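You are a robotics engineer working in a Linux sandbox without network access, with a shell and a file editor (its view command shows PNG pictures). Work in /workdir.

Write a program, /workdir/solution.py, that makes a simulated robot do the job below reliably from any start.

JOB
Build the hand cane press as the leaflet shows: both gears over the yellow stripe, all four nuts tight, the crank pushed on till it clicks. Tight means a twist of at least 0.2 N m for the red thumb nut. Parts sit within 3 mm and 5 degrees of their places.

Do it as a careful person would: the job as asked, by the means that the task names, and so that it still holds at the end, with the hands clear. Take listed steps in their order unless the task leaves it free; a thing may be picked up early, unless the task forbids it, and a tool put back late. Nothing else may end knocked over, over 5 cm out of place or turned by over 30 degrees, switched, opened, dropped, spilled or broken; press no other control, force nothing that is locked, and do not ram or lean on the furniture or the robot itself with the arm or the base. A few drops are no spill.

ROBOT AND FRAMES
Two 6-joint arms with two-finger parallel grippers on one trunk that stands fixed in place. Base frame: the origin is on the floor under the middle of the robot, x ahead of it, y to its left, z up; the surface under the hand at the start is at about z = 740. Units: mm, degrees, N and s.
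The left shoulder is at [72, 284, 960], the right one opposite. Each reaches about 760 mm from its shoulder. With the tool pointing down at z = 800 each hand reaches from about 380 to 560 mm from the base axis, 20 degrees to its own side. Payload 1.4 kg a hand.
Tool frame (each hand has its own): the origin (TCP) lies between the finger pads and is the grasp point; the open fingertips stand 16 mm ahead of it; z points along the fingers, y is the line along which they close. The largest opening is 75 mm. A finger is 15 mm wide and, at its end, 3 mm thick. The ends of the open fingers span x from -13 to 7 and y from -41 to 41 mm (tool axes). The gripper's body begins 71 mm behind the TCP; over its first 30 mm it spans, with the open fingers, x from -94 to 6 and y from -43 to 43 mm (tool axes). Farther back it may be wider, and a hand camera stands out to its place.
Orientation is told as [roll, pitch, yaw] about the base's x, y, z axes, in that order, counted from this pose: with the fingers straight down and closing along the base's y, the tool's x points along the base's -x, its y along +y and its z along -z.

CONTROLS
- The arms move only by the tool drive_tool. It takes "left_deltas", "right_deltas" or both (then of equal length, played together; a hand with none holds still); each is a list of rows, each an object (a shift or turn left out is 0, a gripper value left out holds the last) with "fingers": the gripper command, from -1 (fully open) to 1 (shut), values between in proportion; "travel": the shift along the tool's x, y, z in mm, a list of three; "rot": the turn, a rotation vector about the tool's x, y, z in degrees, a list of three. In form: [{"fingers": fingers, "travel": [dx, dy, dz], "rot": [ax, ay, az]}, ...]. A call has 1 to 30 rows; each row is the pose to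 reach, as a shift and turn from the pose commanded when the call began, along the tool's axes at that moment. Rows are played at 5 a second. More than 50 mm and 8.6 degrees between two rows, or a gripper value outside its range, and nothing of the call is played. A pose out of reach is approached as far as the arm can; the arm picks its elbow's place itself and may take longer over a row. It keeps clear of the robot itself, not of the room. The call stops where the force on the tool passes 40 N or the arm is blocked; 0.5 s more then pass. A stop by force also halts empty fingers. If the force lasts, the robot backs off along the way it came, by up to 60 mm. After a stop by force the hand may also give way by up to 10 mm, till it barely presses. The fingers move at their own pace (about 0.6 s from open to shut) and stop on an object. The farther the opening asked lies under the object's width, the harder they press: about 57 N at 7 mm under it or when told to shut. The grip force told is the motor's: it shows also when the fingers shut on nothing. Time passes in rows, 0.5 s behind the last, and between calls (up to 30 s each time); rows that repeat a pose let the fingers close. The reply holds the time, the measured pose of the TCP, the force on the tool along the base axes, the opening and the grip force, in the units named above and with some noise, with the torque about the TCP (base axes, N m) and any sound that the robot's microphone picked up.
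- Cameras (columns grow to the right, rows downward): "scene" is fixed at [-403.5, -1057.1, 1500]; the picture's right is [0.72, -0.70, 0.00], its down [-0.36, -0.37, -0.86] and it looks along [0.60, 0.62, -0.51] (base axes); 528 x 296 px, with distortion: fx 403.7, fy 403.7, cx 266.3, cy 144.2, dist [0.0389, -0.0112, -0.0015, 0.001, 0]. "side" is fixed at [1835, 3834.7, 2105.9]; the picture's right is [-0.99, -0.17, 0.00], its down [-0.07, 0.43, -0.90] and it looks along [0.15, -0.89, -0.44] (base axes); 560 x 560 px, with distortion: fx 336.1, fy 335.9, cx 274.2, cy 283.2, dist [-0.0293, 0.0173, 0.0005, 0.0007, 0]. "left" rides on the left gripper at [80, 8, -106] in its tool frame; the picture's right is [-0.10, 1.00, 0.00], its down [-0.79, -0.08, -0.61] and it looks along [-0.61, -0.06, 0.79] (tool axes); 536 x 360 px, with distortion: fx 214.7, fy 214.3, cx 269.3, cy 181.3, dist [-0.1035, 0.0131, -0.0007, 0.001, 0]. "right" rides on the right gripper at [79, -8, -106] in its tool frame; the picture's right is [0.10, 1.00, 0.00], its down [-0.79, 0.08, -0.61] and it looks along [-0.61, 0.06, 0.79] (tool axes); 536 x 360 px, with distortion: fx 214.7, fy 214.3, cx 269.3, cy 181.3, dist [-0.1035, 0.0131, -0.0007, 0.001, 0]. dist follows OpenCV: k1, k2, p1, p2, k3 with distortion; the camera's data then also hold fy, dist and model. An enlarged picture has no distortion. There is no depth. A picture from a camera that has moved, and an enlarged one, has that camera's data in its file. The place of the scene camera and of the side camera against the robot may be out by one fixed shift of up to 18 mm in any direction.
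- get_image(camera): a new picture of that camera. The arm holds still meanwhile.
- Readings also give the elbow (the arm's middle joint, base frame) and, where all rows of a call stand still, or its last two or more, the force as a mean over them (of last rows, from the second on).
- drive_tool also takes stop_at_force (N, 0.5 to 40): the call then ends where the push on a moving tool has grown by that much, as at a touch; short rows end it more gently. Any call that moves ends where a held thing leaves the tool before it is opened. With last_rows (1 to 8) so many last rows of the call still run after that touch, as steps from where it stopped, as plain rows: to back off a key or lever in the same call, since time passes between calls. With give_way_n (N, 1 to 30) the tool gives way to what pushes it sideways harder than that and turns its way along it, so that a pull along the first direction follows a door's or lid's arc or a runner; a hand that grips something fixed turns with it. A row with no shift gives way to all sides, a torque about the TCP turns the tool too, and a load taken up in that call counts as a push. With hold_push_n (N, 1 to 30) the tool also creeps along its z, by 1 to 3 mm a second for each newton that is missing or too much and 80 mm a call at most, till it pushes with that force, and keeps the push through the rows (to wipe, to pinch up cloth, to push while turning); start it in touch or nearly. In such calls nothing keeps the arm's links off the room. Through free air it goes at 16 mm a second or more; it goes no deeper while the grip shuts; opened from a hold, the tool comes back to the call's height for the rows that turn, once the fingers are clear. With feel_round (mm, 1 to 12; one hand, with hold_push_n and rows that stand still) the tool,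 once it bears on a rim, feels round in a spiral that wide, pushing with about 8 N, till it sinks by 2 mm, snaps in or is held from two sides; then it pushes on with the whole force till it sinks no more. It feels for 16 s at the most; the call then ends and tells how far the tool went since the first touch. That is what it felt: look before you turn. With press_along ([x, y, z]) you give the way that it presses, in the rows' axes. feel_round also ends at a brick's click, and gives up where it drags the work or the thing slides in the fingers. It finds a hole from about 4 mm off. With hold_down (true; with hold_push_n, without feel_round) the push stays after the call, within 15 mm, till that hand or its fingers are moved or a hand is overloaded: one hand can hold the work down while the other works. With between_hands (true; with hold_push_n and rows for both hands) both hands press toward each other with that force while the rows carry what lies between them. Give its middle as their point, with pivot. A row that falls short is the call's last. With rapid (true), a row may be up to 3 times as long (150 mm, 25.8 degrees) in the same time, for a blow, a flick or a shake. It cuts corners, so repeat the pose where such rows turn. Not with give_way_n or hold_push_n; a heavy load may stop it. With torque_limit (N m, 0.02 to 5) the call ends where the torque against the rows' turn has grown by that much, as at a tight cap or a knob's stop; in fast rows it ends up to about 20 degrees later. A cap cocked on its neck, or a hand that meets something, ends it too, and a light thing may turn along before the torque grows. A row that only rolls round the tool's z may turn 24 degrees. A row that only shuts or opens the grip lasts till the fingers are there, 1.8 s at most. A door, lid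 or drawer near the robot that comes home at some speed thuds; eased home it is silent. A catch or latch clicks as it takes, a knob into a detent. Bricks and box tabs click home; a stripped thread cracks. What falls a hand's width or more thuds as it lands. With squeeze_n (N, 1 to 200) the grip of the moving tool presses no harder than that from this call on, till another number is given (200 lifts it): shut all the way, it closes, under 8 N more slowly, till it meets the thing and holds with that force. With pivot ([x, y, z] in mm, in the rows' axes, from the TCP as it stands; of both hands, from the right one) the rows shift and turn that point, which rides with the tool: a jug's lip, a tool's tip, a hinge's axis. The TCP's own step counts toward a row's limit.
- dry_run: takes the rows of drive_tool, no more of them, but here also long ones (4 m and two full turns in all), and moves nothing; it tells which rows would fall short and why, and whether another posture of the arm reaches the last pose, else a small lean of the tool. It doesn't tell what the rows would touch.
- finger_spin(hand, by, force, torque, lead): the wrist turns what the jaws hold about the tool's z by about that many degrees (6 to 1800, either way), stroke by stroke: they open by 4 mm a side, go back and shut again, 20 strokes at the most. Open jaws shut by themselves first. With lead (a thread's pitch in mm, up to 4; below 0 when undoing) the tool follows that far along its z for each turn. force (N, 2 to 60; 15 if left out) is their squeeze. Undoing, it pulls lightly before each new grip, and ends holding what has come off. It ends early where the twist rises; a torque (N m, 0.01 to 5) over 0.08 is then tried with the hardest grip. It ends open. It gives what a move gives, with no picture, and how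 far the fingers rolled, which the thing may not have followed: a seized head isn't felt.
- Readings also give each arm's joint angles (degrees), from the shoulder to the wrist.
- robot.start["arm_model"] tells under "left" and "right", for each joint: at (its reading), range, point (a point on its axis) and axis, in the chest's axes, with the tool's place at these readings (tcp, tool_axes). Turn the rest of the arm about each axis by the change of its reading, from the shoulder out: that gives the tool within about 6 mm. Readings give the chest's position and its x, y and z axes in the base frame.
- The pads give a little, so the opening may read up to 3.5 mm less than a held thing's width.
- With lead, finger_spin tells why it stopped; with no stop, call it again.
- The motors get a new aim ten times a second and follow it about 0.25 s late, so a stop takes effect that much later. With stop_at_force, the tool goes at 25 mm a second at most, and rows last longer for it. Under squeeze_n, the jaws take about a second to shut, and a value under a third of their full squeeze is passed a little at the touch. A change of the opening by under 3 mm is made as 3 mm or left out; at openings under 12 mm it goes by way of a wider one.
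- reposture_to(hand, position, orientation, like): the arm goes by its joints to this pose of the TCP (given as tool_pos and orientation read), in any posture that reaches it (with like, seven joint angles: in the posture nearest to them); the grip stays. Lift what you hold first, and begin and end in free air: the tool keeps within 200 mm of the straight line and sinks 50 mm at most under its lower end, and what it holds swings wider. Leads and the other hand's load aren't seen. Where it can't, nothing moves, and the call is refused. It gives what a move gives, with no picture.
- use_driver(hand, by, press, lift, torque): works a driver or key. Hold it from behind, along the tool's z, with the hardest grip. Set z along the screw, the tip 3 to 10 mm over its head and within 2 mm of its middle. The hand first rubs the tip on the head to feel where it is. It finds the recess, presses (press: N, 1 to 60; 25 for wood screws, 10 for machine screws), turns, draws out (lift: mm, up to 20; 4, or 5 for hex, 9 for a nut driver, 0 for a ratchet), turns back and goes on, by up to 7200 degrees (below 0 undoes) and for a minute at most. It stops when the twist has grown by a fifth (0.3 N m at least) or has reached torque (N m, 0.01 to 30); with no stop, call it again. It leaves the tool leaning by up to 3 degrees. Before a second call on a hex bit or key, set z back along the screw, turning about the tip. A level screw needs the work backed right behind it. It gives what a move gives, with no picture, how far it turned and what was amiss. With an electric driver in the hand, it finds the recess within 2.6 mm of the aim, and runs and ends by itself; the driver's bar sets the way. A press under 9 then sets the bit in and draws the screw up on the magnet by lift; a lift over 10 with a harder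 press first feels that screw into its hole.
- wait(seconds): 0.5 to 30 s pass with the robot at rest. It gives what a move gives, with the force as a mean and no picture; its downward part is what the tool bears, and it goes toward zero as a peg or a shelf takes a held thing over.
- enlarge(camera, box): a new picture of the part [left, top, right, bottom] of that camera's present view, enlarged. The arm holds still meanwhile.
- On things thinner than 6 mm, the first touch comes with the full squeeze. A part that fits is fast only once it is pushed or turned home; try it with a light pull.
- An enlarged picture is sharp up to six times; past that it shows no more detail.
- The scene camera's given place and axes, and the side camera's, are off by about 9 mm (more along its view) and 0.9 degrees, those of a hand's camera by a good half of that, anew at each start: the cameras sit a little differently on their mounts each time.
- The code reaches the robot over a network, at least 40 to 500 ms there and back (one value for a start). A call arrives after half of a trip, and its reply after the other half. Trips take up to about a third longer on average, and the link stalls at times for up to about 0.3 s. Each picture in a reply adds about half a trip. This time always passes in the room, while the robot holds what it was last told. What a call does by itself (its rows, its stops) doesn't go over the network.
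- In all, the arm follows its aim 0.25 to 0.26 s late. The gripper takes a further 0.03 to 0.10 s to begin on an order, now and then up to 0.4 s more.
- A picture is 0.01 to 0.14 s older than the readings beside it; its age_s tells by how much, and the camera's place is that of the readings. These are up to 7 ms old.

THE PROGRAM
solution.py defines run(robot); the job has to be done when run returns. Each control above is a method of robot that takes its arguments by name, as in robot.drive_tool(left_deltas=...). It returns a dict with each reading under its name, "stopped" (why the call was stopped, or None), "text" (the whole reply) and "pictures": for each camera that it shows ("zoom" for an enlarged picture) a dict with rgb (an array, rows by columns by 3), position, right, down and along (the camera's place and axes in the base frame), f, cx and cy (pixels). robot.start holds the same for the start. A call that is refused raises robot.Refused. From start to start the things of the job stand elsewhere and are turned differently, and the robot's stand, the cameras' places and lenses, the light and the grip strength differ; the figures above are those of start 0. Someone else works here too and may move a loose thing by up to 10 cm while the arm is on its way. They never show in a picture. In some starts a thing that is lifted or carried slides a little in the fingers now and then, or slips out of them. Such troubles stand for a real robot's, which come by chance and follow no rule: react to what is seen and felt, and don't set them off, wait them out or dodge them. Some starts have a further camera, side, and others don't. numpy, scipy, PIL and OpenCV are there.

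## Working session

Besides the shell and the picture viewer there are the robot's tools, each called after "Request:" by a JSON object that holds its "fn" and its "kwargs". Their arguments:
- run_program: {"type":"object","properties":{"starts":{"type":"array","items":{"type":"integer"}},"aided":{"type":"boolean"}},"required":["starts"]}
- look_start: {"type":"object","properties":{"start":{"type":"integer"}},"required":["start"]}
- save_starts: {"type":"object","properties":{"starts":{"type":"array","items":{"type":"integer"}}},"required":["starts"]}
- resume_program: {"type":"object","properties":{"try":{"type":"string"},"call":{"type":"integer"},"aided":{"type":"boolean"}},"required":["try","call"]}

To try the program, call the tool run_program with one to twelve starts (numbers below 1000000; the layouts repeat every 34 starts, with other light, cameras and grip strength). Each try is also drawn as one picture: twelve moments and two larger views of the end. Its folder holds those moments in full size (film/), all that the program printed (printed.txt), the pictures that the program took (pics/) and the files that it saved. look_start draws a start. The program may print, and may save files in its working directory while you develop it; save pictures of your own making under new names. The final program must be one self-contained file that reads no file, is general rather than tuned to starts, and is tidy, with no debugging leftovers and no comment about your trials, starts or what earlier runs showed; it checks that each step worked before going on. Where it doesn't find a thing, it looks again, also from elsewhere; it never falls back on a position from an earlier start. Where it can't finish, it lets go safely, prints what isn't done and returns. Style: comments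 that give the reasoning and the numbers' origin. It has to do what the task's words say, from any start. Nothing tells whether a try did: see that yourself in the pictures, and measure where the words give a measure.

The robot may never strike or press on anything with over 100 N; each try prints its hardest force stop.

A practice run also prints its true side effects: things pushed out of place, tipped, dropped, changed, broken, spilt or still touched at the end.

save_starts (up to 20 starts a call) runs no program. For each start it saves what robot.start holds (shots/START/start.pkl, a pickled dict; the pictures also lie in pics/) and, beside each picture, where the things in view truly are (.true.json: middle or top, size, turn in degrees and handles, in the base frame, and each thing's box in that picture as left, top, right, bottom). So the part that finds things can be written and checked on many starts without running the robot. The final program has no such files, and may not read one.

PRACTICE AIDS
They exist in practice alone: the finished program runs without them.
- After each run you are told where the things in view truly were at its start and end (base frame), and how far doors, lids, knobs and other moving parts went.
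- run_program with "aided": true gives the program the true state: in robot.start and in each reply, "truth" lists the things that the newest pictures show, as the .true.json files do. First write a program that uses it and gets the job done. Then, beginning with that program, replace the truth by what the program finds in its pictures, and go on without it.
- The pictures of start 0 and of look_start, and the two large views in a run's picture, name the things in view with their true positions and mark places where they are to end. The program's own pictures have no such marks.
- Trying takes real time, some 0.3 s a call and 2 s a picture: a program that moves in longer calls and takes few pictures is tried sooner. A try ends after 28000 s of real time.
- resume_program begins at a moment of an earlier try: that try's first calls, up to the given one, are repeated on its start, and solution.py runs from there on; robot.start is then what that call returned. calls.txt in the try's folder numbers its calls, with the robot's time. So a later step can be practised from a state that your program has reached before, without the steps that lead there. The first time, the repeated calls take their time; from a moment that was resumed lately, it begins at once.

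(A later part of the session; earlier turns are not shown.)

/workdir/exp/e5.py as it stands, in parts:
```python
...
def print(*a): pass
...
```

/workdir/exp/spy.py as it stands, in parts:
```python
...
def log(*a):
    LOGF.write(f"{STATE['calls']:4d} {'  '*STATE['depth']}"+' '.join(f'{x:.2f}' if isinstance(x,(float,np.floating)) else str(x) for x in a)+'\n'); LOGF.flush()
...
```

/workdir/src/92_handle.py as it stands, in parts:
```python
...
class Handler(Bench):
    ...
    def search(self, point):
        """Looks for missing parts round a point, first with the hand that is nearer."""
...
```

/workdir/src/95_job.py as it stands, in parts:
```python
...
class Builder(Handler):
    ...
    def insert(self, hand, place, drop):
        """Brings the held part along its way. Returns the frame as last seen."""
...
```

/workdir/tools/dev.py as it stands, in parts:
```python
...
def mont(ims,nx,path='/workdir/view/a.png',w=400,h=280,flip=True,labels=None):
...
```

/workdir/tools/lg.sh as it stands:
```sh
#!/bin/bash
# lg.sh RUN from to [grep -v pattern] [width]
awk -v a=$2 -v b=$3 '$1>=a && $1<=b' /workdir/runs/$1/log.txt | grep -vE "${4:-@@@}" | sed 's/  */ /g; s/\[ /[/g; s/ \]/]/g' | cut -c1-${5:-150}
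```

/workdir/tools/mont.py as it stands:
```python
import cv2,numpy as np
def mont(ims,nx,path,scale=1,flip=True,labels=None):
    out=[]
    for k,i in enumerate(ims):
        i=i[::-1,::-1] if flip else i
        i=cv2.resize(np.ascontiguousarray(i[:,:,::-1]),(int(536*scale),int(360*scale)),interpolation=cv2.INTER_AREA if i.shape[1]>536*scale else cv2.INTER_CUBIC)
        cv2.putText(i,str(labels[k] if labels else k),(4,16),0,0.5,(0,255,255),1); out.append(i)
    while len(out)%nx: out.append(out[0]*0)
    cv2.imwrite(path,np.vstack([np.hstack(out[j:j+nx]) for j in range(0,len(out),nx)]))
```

```bash
cd /workdir; for s in 1 2 3 5 9 10 17 21; do echo -n "s$s: "; grep -B12 "inspect -> False" runs/024_start$s/log.txt >/dev/null; awk '/ inspect (left|right)/{k=$4" "$5; c=$1} /likeness/{l=$(NF-1)"/"$NF; n=$1} /recognise/{r=$NF} /inspect -> False/{printf "%s %s %s r%s; ", n, substr(k,1,5), l, r; r=""}' runs/024_start$s/log.txt | cut -d';' -f1-3,12-13,22-23; echo; done; cat > tools/ovs.py <<'EOF'
import sys,glob; sys.path.insert(0,'/workdir/tools')
from dev import *
r=sys.argv[1]; sel=[]
for a in sys.argv[2:]:
    s,ns=a.split(':')
    for n in ns.split(','):
        lo,hi=(n.split('-')*2)[:2] if '-' not in n else n.split('-')
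        sel+=[(f'{s}:{int(f[-8:-4])}',f) for f in sorted(glob.glob(f'/workdir/runs/{r}_start{s}/ov/*.jpg')) if int(lo)<=int(f[-8:-4])<=int(hi)]
nx=1 if len(sel)==1 else 2 if len(sel)<=4 else 3 if len(sel)<=9 else 4; w={1:900,2:640,3:480,4:400}[nx]
mont([cv2.imread(f)[...,::-1] for _,f in sel],nx,w=w,h=w*2//3,flip=False,labels=[n for n,_ in sel])
EOF
```

```text
s1: 264 brass 0.47/0.92 r0.47; 269 brass 0.49/0.96 r0.49; 634 long  0.36/0.82 r0.64

s2: 252 brass 0.44/1.00 r0.48; 256 brass 0.47/1.00 r0.47; 260 brass 0.50/1.00 r0.50; 296 brass 0.47/1.00 r0.45; 300 brass 0.47/1.00 r0.45; 1273 nut@[ 0.00/0.00 r0.00; 1278 nut@[ 0.00/0.00 r0.00

s3: 141 brass 0.39/1.00 r0.35; 148 brass 0.39/1.00 r0.35; 155 brass 0.40/1.00 r0.37; 218 brass 0.41/1.00 r0.37; 225 brass 0.39/1.00 r0.38

s5: 363 long  0.22/1.00 r0.72; 894 nut@[ 0.84/0.25 r0.85; 

s9: 371 long  0.21/0.98 r0.57; 382 long  0.40/0.99 r; 743 nut@[ 0.38/1.00 r0.38

s10: 369 brass 0.51/1.00 r0.51; 374 brass 0.43/1.00 r0.46; 379 brass 0.50/1.00 r0.45

s17: 457 short 0.42/0.76 r0.63; 571 short 0.40/0.94 r; 

s21: 263 short 0.42/0.68 r0.73; 463 black 0.00/0.00 r0.00; 469 black 0.00/0.00 r0.00; 523 black 0.00/0.00 r0.00; 529 black 0.00/0.00 r0.00; 972 crank 0.00/0.00 r0.00; 983 crank 0.00/0.00 r0.00
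```

```bash
cd /workdir; python3 tools/ovs.py 024 1:264,634 2:252,1273 3:141 5:363,894 9:371,743 10:374 17:571 21:463
```

```text
(no output)
```

View /workdir/view/a.png

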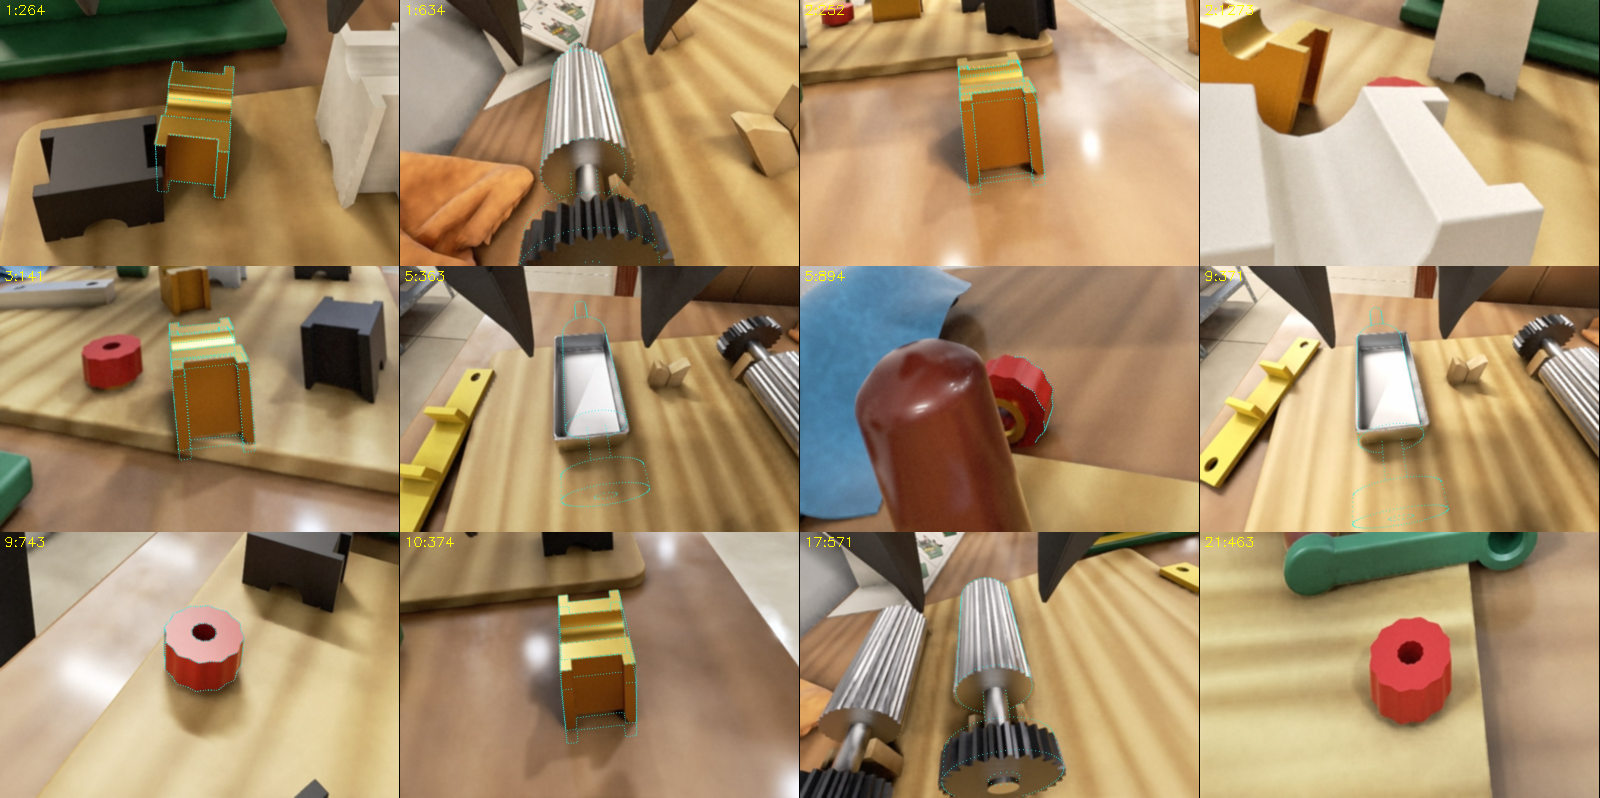

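```bash
cd /workdir; for s in 1 2 3 4 10 12 17; do awk -v s=$s '/ insert (left|right)/{k=$3" "$4; n=0} / advance (left|right)/{a=$1} /glide|rattle/{last=$0} /advance -> False/{n++; if(n==2){sub(/.*miss/,"",last); gsub(/  +/," ",last); print s, a, k, last}}' runs/024_start$s/log.txt; done | cut -c1-110; tools/lg.sh 024_start17 268 282 "likeness|sight|check_hold" 130 | head -24
```

```text
1 157 left pan>[  [-1.1 -0.3 7. 0.4 -0.2 -0. ] F [-4.7 1.6 3.5] open 57.30
1 224 left strainer>[  [-1.1 1.7 3.6 0.8 0.1 -0.1] F [0.2 0.1 5.3] open 39.00
1 363 right brass  [ 0.9 0.8 14.9 0.5 -1.6 -0.5] F [-3.8 -2.3 8.5] open 25.00
1 551 left long  [-1.2 -2.2 15.3 -0.7 -0.5 -0.1] F [-2.1 1.4 5. ] open 48.80
2 181 left brass  [-2.1 0.1 6.2 0.3 0. -0. ] F [-0.1 -0.1 4.7] open 25.00
3 689 right nut>[  [ 1.3 1.1 4. 0.5 -0.5 0.1] F [-5.2 -4.3 4.5] open 25.50
3 772 right nut>[  [ 0.9 1.8 3.8 0.5 -0.6 0.2] F [-5.5 -5.6 2.2] open 25.50
4 247 right brass  [-1.7 -0.6 7. 0.4 -0.1 -0.6] F [-5.2 -3.1 5.6] open 25.20
10 218 left brass  [-1.9 1.5 7.6 -0.5 -0.2 0.8] F [-4.2 0.3 5.7] open 25.00
10 302 left brass  [-1.8 0.8 7.6 0. -0. 0.6] F [-3.1 0.4 5.8] open 25.00
10 426 left brass  [-1.8 1.8 8.5 -0.2 -0.1 1.1] F [-0.8 0.3 8.2] open 25.00
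10 523 left brass  [ 0.7 -1.1 4. -0.3 -0.5 -0.1] F [-3.7 1.3 1.7] open 25.00
10 612 left brass  [-2.7 1.9 10.1 0.3 -0.4 1. ] F [-5.2 1.6 6.4] open 25.00
10 1725 left feed  [ 0. -0.6 3.6 -0.4 -0.3 -0.3] F [0.7 0.6 5.9] open 30.00
10 1840 left feed  [-0.4 -0.6 4.2 -0.2 -0. -0.6] F [-3.8 2. 5. ] open 30.00
12 158 left pan>[  [ 1.9 2.2 8.6 -0.4 -0.6 -0. ] F [-1. 7.1 4.6] open 57.50
17 271 right brass  [ 1.2 -0.5 15. -0.3 -1.9 -0.7] F [-9.2 -2.4 8.9] open 25.10
17 364 right brass  [ 0.5 -0.1 6.6 0.2 -0.5 -0.4] F [-1.9 -0.2 5.3] open 25.10
17 499 left short  [ 2.5 1.6 8.7 0. -0.8 0.4] F [-1.4 0.8 1.5] open 49.00
17 1104 right nut>[-64.  [ 1. 0.7 6.3 0.5 -0.7 -0.1] F [-3.1 -3.1 4.3] open 25.50
 268 right glide [430.8 -88.4 927.3] miss [-1. 0.6 2.5 0.5 -0.1 0.3] F [-3.5 -3. -5.9] open 25.10
 268 line_up right T[64. 0. 172.8] T[444. -24.5 741.5]
 269 fit ['frame'] 0.68 605 [0. -0.1 0. -0. 0. 0.]
 270 fit ['brass block'] 0.62 233 [-0. 0. 0. 0.1 -0.1 0.]
 270 fit ['brass block'] 0.60 231 [0. 0. -0. 0.1 -0.1 0.]
 270 fit ['brass block'] 0.60 147 [0.6 0. 0.7 0.2 -1.5 0.1]
 270 fit ['brass block'] 0.48 270 [-4.2 -0.1 0.4 -0.5 2.4 -0.2]
 270 fit ['brass block'] 0.45 145 [-4.8 -0. 3.2 -0.2 -3.9 -1.]
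 271 right settle [431. -88.4 927.3] miss [-0.5 -0.9 -0.6 0. -0.1 0.] F [-2.1 -0.5 -2.1] open 25.10
 271 line_up -> T[444.1 -24.6 741.5]
 271 advance right T[443.1 -88.5 914.3] T[443.1 -88.5 854.7]
 272 right glide [431. -88.5 912.4] miss [1.1 -0.6 3.3 -0.1 -0.4 -0.2] F [-1.3 0.1 2.9] open 25.10
 273 right glide [431. -88.5 897.5] miss [2. -0.4 16.3 0.2 -1.6 -0.7] F [-7.5 -2.7 7.8] open 25.10
 274 right rattle [431. -88.5 897.5] miss [1.5 -0.4 15.9 -0.1 -1.8 -0.7] F [-4.9 -0.4 8.] open 25.10
 275 right rattle [431. -88.5 897.5] miss [1.2 -0.5 15. -0.3 -1.9 -0.7] F [-9.2 -2.4 8.9] open 25.10
 275 advance -> False
 276 right glide [431. -88.4 927.3] miss [-1.1 -0. 0.3 -0.3 -0.1 0.2] F [-2.3 -0.8 -5.5] open 25.10
 276 line_up right T[64. 0. 172.8] T[444.1 -24.6 741.5]
 277 fit ['frame'] 0.68 609 [0.8 -0.1 0.1 0.2 -0.1 -0.1]
 278 fit ['brass block'] 0.60 233 [0.2 0.1 -0. -0.2 0. 0.]
 278 fit ['brass block'] 0.60 232 [0.4 0.1 -0.1 -0.4 -0. -0.]
 278 fit ['brass block'] 0.58 147 [1.1 0.1 0.7 0.1 -1.4 0.1]
 278 fit ['brass block'] 0.55 145 [-6.3 -0.2 3.1 0.2 -1.4 -0.4]
 278 fit ['brass block'] 0.52 146 [0.5 -0. 2.2 0.6 -5.1 0.2]
```

```bash
cd /workdir; python3 tools/ovs.py 024 17:277,278 10:220-222 1:553-555 12:160-162 | tail -1; ls runs/024_start1/ov | grep jpg | awk -F. '$1>545 && $1<565' | tr '\n' ' '
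```

```text
0548.jpg 0549.jpg 0559.jpg 0560.jpg 
```

View /workdir/view/a.png

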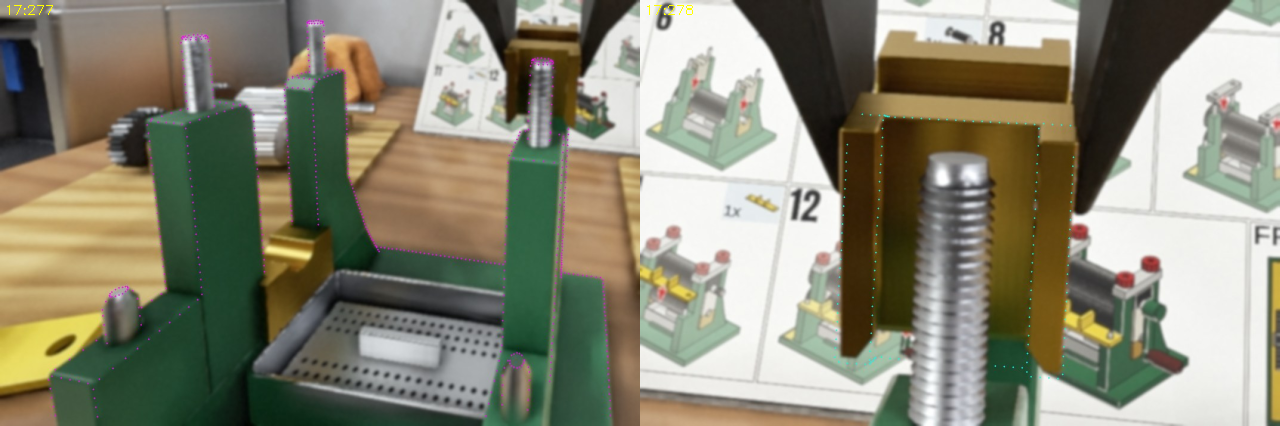

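```bash
cd /workdir; cat > tools/held.py <<'EOF'
import sys,re,glob,collections,numpy as np
np.set_printoptions(precision=1,suppress=True,linewidth=200)
H=collections.defaultdict(list); V=collections.defaultdict(list)
vec=lambda l:np.array([float(x) for x in re.findall(r'-?\d+\.\d*',l[l.rindex('['):])])
for d in glob.glob(f'/workdir/runs/{sys.argv[1]}_*'):
    for l in open(d+'/log.txt'):
        m=re.search(r' insert (left|right) (\w+)',l)
        if m: k=m[2]
        if 'HELD AT' in l: H[k].append(vec(l))
        if 'VERIFY' in l: V[k].append(vec(l))
for k in H:
    h=np.array(H[k]); print(f'{k:9s}',len(h),'held',np.median(h,0),'sd',h.std(0),*(('ver',np.median(V[k],0),'max',np.abs(V[k]).max(0)) if V[k] else ()))
EOF
python3 tools/held.py 024 | sed 's/  */ /g'; for s in 1 17 21; do grep TRUTH runs/024_start$s/log.txt | tail -2 | head -1 | cut -c1-600; done
```

```text
strainer 10 held [-0.3 0.6 0.6 0.1 0.6 -0.2] sd [1.2 1.4 1.8 0.2 0.6 0.9] ver [-0.9 0.6 0.1 2.2 0.1 0.3] max [3.3 2.9 1.8 7. 1.6 1.4]
brass 13 held [-0.4 0. 55.7 0.2 0.1 -0.1] sd [ 1.2 0.5 4.2 0.5 13.8 0.7] ver [ 0. -0.1 0. -0.1 0.2 0. ] max [0.6 0.9 0.6 1.4 1.5 0.7]
short 5 held [-0.3 1.2 2.7 -0.1 -0.2 0.2] sd [1.2 0.4 0.7 0.4 0.3 0.4] ver [0. 0.8 2.2 0.5 1.3 0.8] max [2. 0.8 4.9 1.2 2.5 1.5]
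white 10 held [ 0.2 -0.1 3. 0. -0.8 -0.1] sd [2.2 0.4 5.9 0.6 3.4 0.5] ver [0. 0. 0.2 0. 0. 0. ] max [0.8 0.6 0.7 1.5 0.2 0.4]
bridge 18 held [-0.4 -0.1 0.6 -0.1 -0.2 -0.1] sd [0.9 0.6 1.1 0.3 0.3 0.2] ver [ 0.4 -0.1 -0.5 0.3 -0.2 0.2] max [1.1 1.9 1.6 0.4 0.6 0.6]
nut 34 held [0.1 0.2 8.4 0.1 0. 0. ] sd [2.4 0.7 1.2 0.3 0.4 0.2]
feed 8 held [ 0. 0.1 2.5 -0.1 0. -0.1] sd [0.8 0.7 1. 0.4 0.3 0.1] ver [-0.2 0.1 -0.7 0.9 -0.2 0.3] max [1. 0.9 2.2 1.3 0.6 0.7]
pan 5 held [-0.4 0.8 1.4 0.7 -0.6 0.1] sd [0.7 1. 1.1 0.4 0.4 0.3] ver [-3.2 -2.3 1.8 -0.6 -0.2 0.1] max [3.5 3. 2.3 1.4 1.8 0.7]
long 3 held [-0.1 1.8 2.6 0.1 -0.1 0.2] sd [0.2 1.9 0. 0.3 0.2 0. ] ver [ 0.1 -0.7 1.9 0.2 0.7 -0.1] max [2.2 0.8 2.4 0.7 1.1 0.3]
black 4 held [-0.6 0.2 19.8 -0.2 -0.3 -0.1] sd [0.1 0.3 1.3 0.1 0.3 0.1] ver [-0.3 -0.1 -0.1 0.3 -0.2 -0.2] max [0.6 0.8 0.7 0.3 0.4 0.3]
crank 1 held [ -1.7 -18.1 -4.2 -1. 0.7 -0.3] sd [0. 0. 0. 0. 0. 0.] ver [ 1.2 -1. 1.9 0.7 0.9 0.6] max [1.2 1. 1.9 0.7 0.9 0.6]
1633 TRUTH [444.0, 41.0] -89.00 short[-7,0,72]y-90t90 long-[3,0,126]y-90t90 juice[1,-1,28]y1t0 pulp[-1,-3,29]y1t0 feed[1,-60,100]y0t0 brass[-64,0,59]y0t0 white[64,1,100]y0t0 black[65,1,140]y0t0 clamp[65,0,161]y0t0 brass[64,1,59]y0t0 white[-64,0,100]y0t180 black[-64,0,140]y0t0 clamp[-64,1,161]y0t0 red[-64,-30,176]y-54t0
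1401 TRUTH [439.0, -16.0] -90.00 short[-8,0,72]y-90t90 long-[4,-1,126]y-90t90 juice[-2,-2,28]y1t0 pulp[0,-4,29]y1t0 brass[-65,0,59]y0t0 white[-64,-1,100]y0t0 black[-64,-1,140]y0t0 clamp[-63,-2,161]y1t0 brass[64,0,59]y0t0 white[64,-1,100]y0t0 black[63,0,140]y0t0 clamp[64,-1,161]y0t0 red[64,-30,176]y23t0 red[-64,-31,183]y-72t0
1059 TRUTH [513.0, 190.0] -90.00 short[-7,1,73]y-90t90 long-[6,0,126]y-90t90 juice[-1,-1,28]y0t0 pulp[-1,-3,29]y0t0 feed[-1,-59,100]y0t0 brass[65,0,59]y0t0 white[65,-1,100]y0t0 brass[-63,1,59]y0t0 white[-64,0,100]y0t0
```

```bash
cd /workdir; for s in 1 12 17; do grep TRUTH runs/024_start$s/log.txt | head -2 | cut -c1-90; done; for s in 1 2 3 4 5 9 10 12 17; do awk -v s=$s '/ insert (left|right) nut/{h=$3} /HELD AT/{held=$0; sub(/.*\[/,"",held); split(held,H," ")} /STROKE/{st=$3"/"$4"/"$6; n=0; at=""; c=$1; t=0} / fwd /{n++} / tight /{t++} /NUT AT/{x=$0; sub(/.*AT \[/,"",x); split(x,X," "); at=at" "X[3]} /thud/{at=at" THUD"} /screw_down ->|MISHAP the frame/{if(st)print s,c,substr(h,1,1),H[1],H[2],H[3],st,"n"n,"t"t,substr(at,1,60); st=""}' runs/024_start$s/log.txt; done
```

```text
 187 TRUTH [444.0, 40.0] -89.00 juice[2,0,28]y0t0
 260 TRUTH [444.0, 40.0] -89.00 juice[0,-1,28]y1t0 pulp[-2,-3,29]y1t0
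 323 TRUTH [440.0, -9.0] -90.00 juice[0,0,28]y-1t0
 362 TRUTH [440.0, -9.0] -90.00 juice[-2,-1,28]y0t0 pulp[-2,-2,29]y0t0
 161 TRUTH [438.0, -16.0] -90.00 juice[-2,0,28]y0t0
 200 TRUTH [438.0, -16.0] -90.00 juice[-2,-1,28]y1t0 pulp[-1,-3,29]y1t0
1 840 r 0.2 0.1 8. -1/-15/160 n14 t1  8.2 6.2 3.8 2.2 1.1 0.8 0.9
1 976 r 0.5 0.7 8.6 -1/-40/145 n16 t2  7.1 5.1 3. 2. 1.9 1.5 0.9 0.6 0.2 0.1
1 1146 r -1.6 -1. 8.7 1/-5/200 n11 t1  8. 5.2 2.1 1.4 0.4 0.5
1 1269 r 2. 1.6 5.7 1/-20/150 n33 t0  THUD 9. 6. 4. 2.8 3.1 0.6 -1.7 0.5 -0.5 -0.4 -1.7 -0.5 -0.6
2 455 r 0. 0.2 8.1 1/-40/65 n34 t1  7.9 6.9 6. 5.3 4.3 3.3 2.6 2.1 2. 1.8 1.3 1.1 1. 0.9 0.5 0.
2 732 l -1.1 0.8 9.3 1/-40/45 n47 t1  8.8 7.2 6.6 6.2 6.1 4.8 4.1 3.6 2.8 2.4 2.2 2. 1.8 1.7 1.6 
2 1118 l 0.4 -0.1 8.1 1/-40/110 n20 t1  8.5 7.3 5.8 4. 2.3 2.8 1.7 1.3 1.
3 385 l -0.9 0.5 8.7 1/-40/125 n34 t1  9. 7.7 5.9 4. 2.2 1.9 1.7 1.7 1.7 1.8 1.8 1.8 1.8 1.8 1.8 1
3 819 r 2.7 -0.3 12.4 1/-40/90 n41 t18  8.8 8.5 7.3 5.6 3.3 3. 2.9 2.4 3. 2.9 1.8 1.9 1.7 1.2 1.8 0
3 1211 l -0.3 0.7 8.1 1/-40/70 n37 t1  9. 7.7 6.7 5.4 4.4 3.5 3.1 1.9 2.2 1.7 2. 1.7 1.4 2.4 2.3 1
3 1512 r 1.8 0.7 7.8 1/0/0 n0 t0 
4 600 r 0.1 0.2 8.4 -1/-10/175 n13 t1  8. 5.5 3.3 2. 1.5 0.9 0.6
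4 731 r 0.1 0.2 8. -1/-35/145 n16 t1  6.5 4.7 3.1 2. 1.4 1.1 0.7 0.3 -0.2 0.1
4 886 r -0.9 -0.1 8.4 1/-5/200 n13 t1  8.4 6.2 3.4 2.6 2. 1.6 1.3
4 1040 l 1.1 -1.5 8.3 1/-20/155 n14 t1  8. 5.6 3.4 2.3 1.2 1.1 0.7 1.2
5 489 r -0.3 0. 8.5 -1/-15/160 n14 t1  8.3 6. 3.7 2.2 1.5 1.2 0.9
5 624 r 0. -0.1 9.3 -1/-40/145 n16 t1  7. 4.8 2.9 3. 1.8 1.1 0.4 0.3 -0.2 -0.1
5 781 l 0.1 -0.1 8.1 1/-20/165 n13 t1  7.3 4.8 2.6 2.1 1.7 1.2 0.4 0.6
9 508 r -0.2 0.1 8.2 -1/-15/160 n14 t1  8.1 5.5 3.7 2.1 1.2 0.8 0.8
9 647 l 0.3 0.3 8.3 1/0/200 n11 t1  8.2 5.7 2.6 1.7 1.4 1.3
9 770 r 0. 0.4 7.9 -1/-40/145 n15 t1  7.1 4.6 1.6 2. 1.1 1.6 0.9 -0.1 0.1 -0.1
9 924 l 0.5 -0.3 8.7 1/-10/175 n12 t1  7.1 3.8 2.3 1.6 1.2 0.5 -0.2 -0.3
10 772 r -0.6 -0. 8. 1/-40/115 n19 t1  8.4 6.6 4.9 3.5 2.1 1.5 1.3 0.9 0.3
10 943 l -0.3 0.2 10.1 1/-40/115 n19 t1  8.7 6.7 5.2 3.8 2. 1.5 1.2 1.3
10 1124 l 1.4 2.1 4.8 1/-35/150 n33 t0  10. 6.6 3.7 2.6 2.1 2.1 1.2 -2.8 -2.8 -3.6 -4.5 -4.4 -4.2 -
10 1427 l 13.1 1.1 8.8 1/-40/60 n37 t1  7.7 6.8 5.8 5.4 4.3 3.4 3. 2.2 2.2 2.2 1.7 1.7 1.7 0.7 0.8 
12 637 r -0.2 -0.1 8.2 -1/-5/200 n11 t1  7.8 5.4 2.6 2.3 1.5 1.1
12 751 r 0.1 0.5 10.3 -1/-30/150 n15 t1  7.5 5.3 3.5 2.3 1.8 1.5 1. 0.5 -0.2
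12 897 r -0.9 -0.1 8.6 1/-5/200 n12 t1  8.4 5.9 3.6 2.6 1.8 2.
12 1026 r -0.3 1.1 6.9 1/-30/155 n32 t0  8.9 8. 3.6 1.8 1.8 1.6 1.9 1.9 1.7 THUD -0.9 -0.7 -2.2 -2.3
17 851 r 0.5 0.4 8.3 -1/-5/200 n11 t1  8. 5.7 3. 1.9 1.2 1.
17 965 r 0.5 0.7 8.4 -1/-25/155 n14 t1  7.3 5.3 3. 2.2 1.4 1. 0.5 -0.
17 1133 r -1.8 0.9 8.5 1/-10/180 n28 t0  7. 5.2 4. 6.2 5.9 5.7 5.7 5.9 7.1
17 1361 r 1. 1. 8.7 1/-35/145 n0 t0 
```

```bash
cd /workdir; ls; wc -l src/*.py; ls runs 2>/dev/null | tail -5; ls -d */ ; cat tools/build.sh
```

```text
__pycache__
exp
pics
runs
shots
solution.py
src
start0
tools
view
    10 src/00_head.py
    88 src/10_geom.py
   142 src/20_shape.py
   101 src/30_kin.py
   105 src/40_models.py
   231 src/50_vision.py
   229 src/60_hand.py
    63 src/70_kinds.py
   216 src/75_find.py
   133 src/80_grips.py
   199 src/85_plan.py
   198 src/90_bench.py
   246 src/92_handle.py
   280 src/95_job.py
  2241 total
024_start21
024_start3
024_start4
024_start5
024_start9
__pycache__/
exp/
pics/
runs/
shots/
src/
start0/
tools/
view/
#!/bin/bash
# usage: build.sh UPTO extra.py
cd /workdir; : > solution.py
for f in src/*.py; do n=$(basename $f); [[ ${n:0:2} > $1 ]] || cat $f >> solution.py; done
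shift; for f in "$@"; do cat $f >> solution.py; done
python3 -m py_compile solution.py
```

```bash
cd /workdir; cat src/00_head.py src/10_geom.py src/30_kin.py
```

```text
import itertools

import cv2
import numpy as np
from scipy.optimize import least_squares
from scipy.spatial import ConvexHull
from scipy.spatial.transform import Rotation

cv2.setNumThreads(1)

# ----------------------------------------------------------------------------
# Rigid motions: 4 x 4 matrices, in mm and degrees
# ----------------------------------------------------------------------------
UP = np.array([0.0, 0.0, 1.0])


def pose(place=(0, 0, 0), axes=None):
    T = np.eye(4)
    T[:3, 3] = place
    if axes is not None:
        T[:3, :3] = axes
    return T


def rot(axis, degrees):
    """Turn matrix about 'x', 'y' or 'z'; an array of angles gives a stack of them."""
    a = np.radians(degrees)
    k = 'xyz'.index(axis)
    i, j = (k + 1) % 3, (k + 2) % 3
    R = np.zeros(np.shape(a) + (3, 3))
    R[..., k, k] = 1
    R[..., i, i] = R[..., j, j] = np.cos(a)
    R[..., j, i] = np.sin(a)
    R[..., i, j] = -np.sin(a)
    return R


def turn(axis, degrees):
    T = np.tile(np.eye(4), np.shape(degrees) + (1, 1))
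    T[..., :3, :3] = rot(axis, degrees)
    return T


def shift(x=0.0, y=0.0, z=0.0):
    return pose((x, y, z))


def from_rotvec(w):
    return cv2.Rodrigues(np.radians(np.asarray(w, float)))[0]


def rotvec(R):
    return Rotation.from_matrix(R).as_rotvec(degrees=True)


def inv(T):
    R = T[:3, :3].T
    return pose(-R @ T[:3, 3], R)


def apply(T, points):
    return np.asarray(points) @ T[:3, :3].T + T[:3, 3]


def norm(v):
    return np.sqrt(np.einsum('...i,...i', v, v))


def unit(v):
    return v / np.maximum(norm(v), 1e-9)[..., None]


def nudge(T, step):
    """T shifted by step[:3] and turned about its own origin by step[3:], both in outer axes."""
    return pose(T[:3, 3] + step[:3], from_rotvec(step[3:]) @ T[:3, :3])


def gap(A, B):
    """The step that nudges A on to B."""
    return np.r_[B[:3, 3] - A[:3, 3], rotvec(B[:3, :3] @ A[:3, :3].T)]


def line(A, B, mm, degrees):
    """Poses from after A up to B, at most mm and degrees apart."""
    step = gap(A, B)
    n = int(max(1, np.ceil(norm(step[:3]) / mm), np.ceil(norm(step[3:]) / degrees)))
    return [nudge(A, step * k / n) for k in range(1, n + 1)]


def angle(a, b):
    return np.degrees(np.arccos(np.clip(np.sum(unit(a) * unit(b), axis=-1), -1, 1)))


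def least_turn(a, b):
    """The smallest turn that takes direction a to direction b."""
    return from_rotvec(unit(np.cross(a, b)) * angle(a, b))


# ----------------------------------------------------------------------------
# Arm kinematics. Lengths and ranges are those of robot.start['arm_model'].
# Joints: shoulder yaw, shoulder pitch, elbow, wrist pitch, wrist yaw, roll.
# ----------------------------------------------------------------------------
SIDES = {'left': 1, 'right': -1}
SHOULDER_Z = 960.0
UPPER_ARM, FOREARM, FOREARM_BEND = 264.0, np.hypot(245, 60), np.arctan2(60, 245)
WRIST, HAND, TCP_OFF_AXIS = 74.0, 166.3, 44.1
TOOL_AXES = np.array([[0, 0, 1.0], [0, 1, 0], [-1, 0, 0]])
TOOL_DOWN = np.diag([-1.0, 1, -1])
LOWEST = np.array([-100.0, -60, 22, -88, -88, -118])      # the elbow is straight at 14 degrees
HIGHEST = np.array([100.0, 110, 160, 88, 88, 118])


def shoulder(side):
    return np.array([60.0, 300.0 * side, SHOULDER_Z])


def wrist_point(q):
    """Reach and height of the wrist's pitch joint, from the shoulder's pitch joint."""
    a = np.radians(q[..., 1])
    b = a + np.radians(q[..., 2]) - FOREARM_BEND
    return UPPER_ARM * np.sin(a) + FOREARM * np.sin(b), UPPER_ARM * np.cos(a) + FOREARM * np.cos(b)


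def two_links(reach, height):
    """Shoulder pitch and elbow for a wrist point; out of reach the arm is straight."""
    cosine = (reach ** 2 + height ** 2 - UPPER_ARM ** 2 - FOREARM ** 2) / (2 * UPPER_ARM * FOREARM)
    e = np.arccos(np.clip(cosine, -1, 1))
    a = np.arctan2(reach, height) - np.arctan2(FOREARM * np.sin(e), UPPER_ARM + FOREARM * np.cos(e))
    return np.degrees(a), np.degrees(e + FOREARM_BEND)


def forward(side, q):
    """Tool pose for joint angles; takes stacks too."""
    q = np.asarray(q, float)
    pitch = q[..., 1] + q[..., 2] + q[..., 3] - 90
    reach, height = wrist_point(q)
    reach, height = reach + 20 + WRIST * np.cos(np.radians(pitch)), height - WRIST * np.sin(np.radians(pitch))
    yaw = rot('z', q[..., 0])
    R = yaw @ rot('y', pitch) @ rot('z', -q[..., 4]) @ rot('x', q[..., 5]) @ TOOL_AXES
    T = np.zeros(q.shape[:-1] + (4, 4))
    T[..., :3, :3], T[..., 3, 3] = R, 1
    T[..., :3, 3] = (shoulder(side) + yaw[..., 0] * reach[..., None] + UP * height[..., None]
                     + HAND * R[..., 2] + TCP_OFF_AXIS * R[..., 0])
    return T


def joints(side, T):
    """Joint angles for a tool pose; takes stacks too. See slack() for whether they can be had."""
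    R = T[..., :3, :3]
    w = T[..., :3, 3] - HAND * R[..., 2] - TCP_OFF_AXIS * R[..., 0] - shoulder(side)
    yaw = np.degrees(np.arctan2(w[..., 1], w[..., 0]))
    R = rot('z', -yaw) @ R
    swing = -np.degrees(np.arcsin(np.clip(R[..., 1, 2], -1, 1)))
    pitch = np.arctan2(-R[..., 2, 2], R[..., 0, 2])
    a, e = two_links(norm(w[..., :2]) - 20 - WRIST * np.cos(pitch), w[..., 2] + WRIST * np.sin(pitch))
    pitch = np.degrees(pitch)
    M = rot('z', swing) @ rot('y', -pitch) @ R @ TOOL_AXES.T
    return np.stack([yaw, a, e, pitch - a - e + 90, swing, np.degrees(np.arctan2(M[..., 2, 1], M[..., 1, 1]))], -1)


def slack(q):
    """Degrees to the nearest joint limit; the elbow counts a third, as it swings fast near full reach."""
    room = np.minimum(q - LOWEST, HIGHEST - q)
    room[..., 2] /= 3
    return room.min(-1)


def sag(q):
    """How far the arm's weight bends the three pitch joints beyond their readings, in degrees.

    Each bends in step with the levers of what hangs on it; the rates come from sightings of a fixed thing.
    """
    elbow, wrist = UPPER_ARM * np.sin(np.radians(q[..., 1])), wrist_point(q)[0]
    pitch = np.radians(q[..., 1] + q[..., 2] + q[..., 3] - 90)
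    hand = (WRIST + 56 * np.cos(np.radians(q[..., 4]))) * np.cos(pitch)
    bend = np.zeros_like(q)
    bend[..., 1], bend[..., 2] = (elbow + 2 * wrist + hand) / 1800, (2 * (wrist - elbow) + hand) / 1400
    bend[..., 3] = hand / 280
    return bend


def levers(side, q, point):
    """How many mm a point (tool axes) moves along x, y and z for each degree of each joint: 6 rows."""
    T = forward(side, q + np.vstack([np.zeros(6), 0.1 * np.eye(6)]))
    places = T[:, :3, :3] @ point + T[:, :3, 3]
    return (places[1:] - places[0]) / 0.1


def raised(q, height):
    """The posture with the wrist at least this high above the shoulder, drawn in if it must be."""
    reach, now = wrist_point(q)
    if height <= now:
        return q
    out = q.copy()
    out[1:3] = two_links(min(reach, np.sqrt(495 ** 2 - height ** 2)), height)
    out[3] = np.clip(q[1:4].sum() - out[1:3].sum(), -80, 80)
    return out
```

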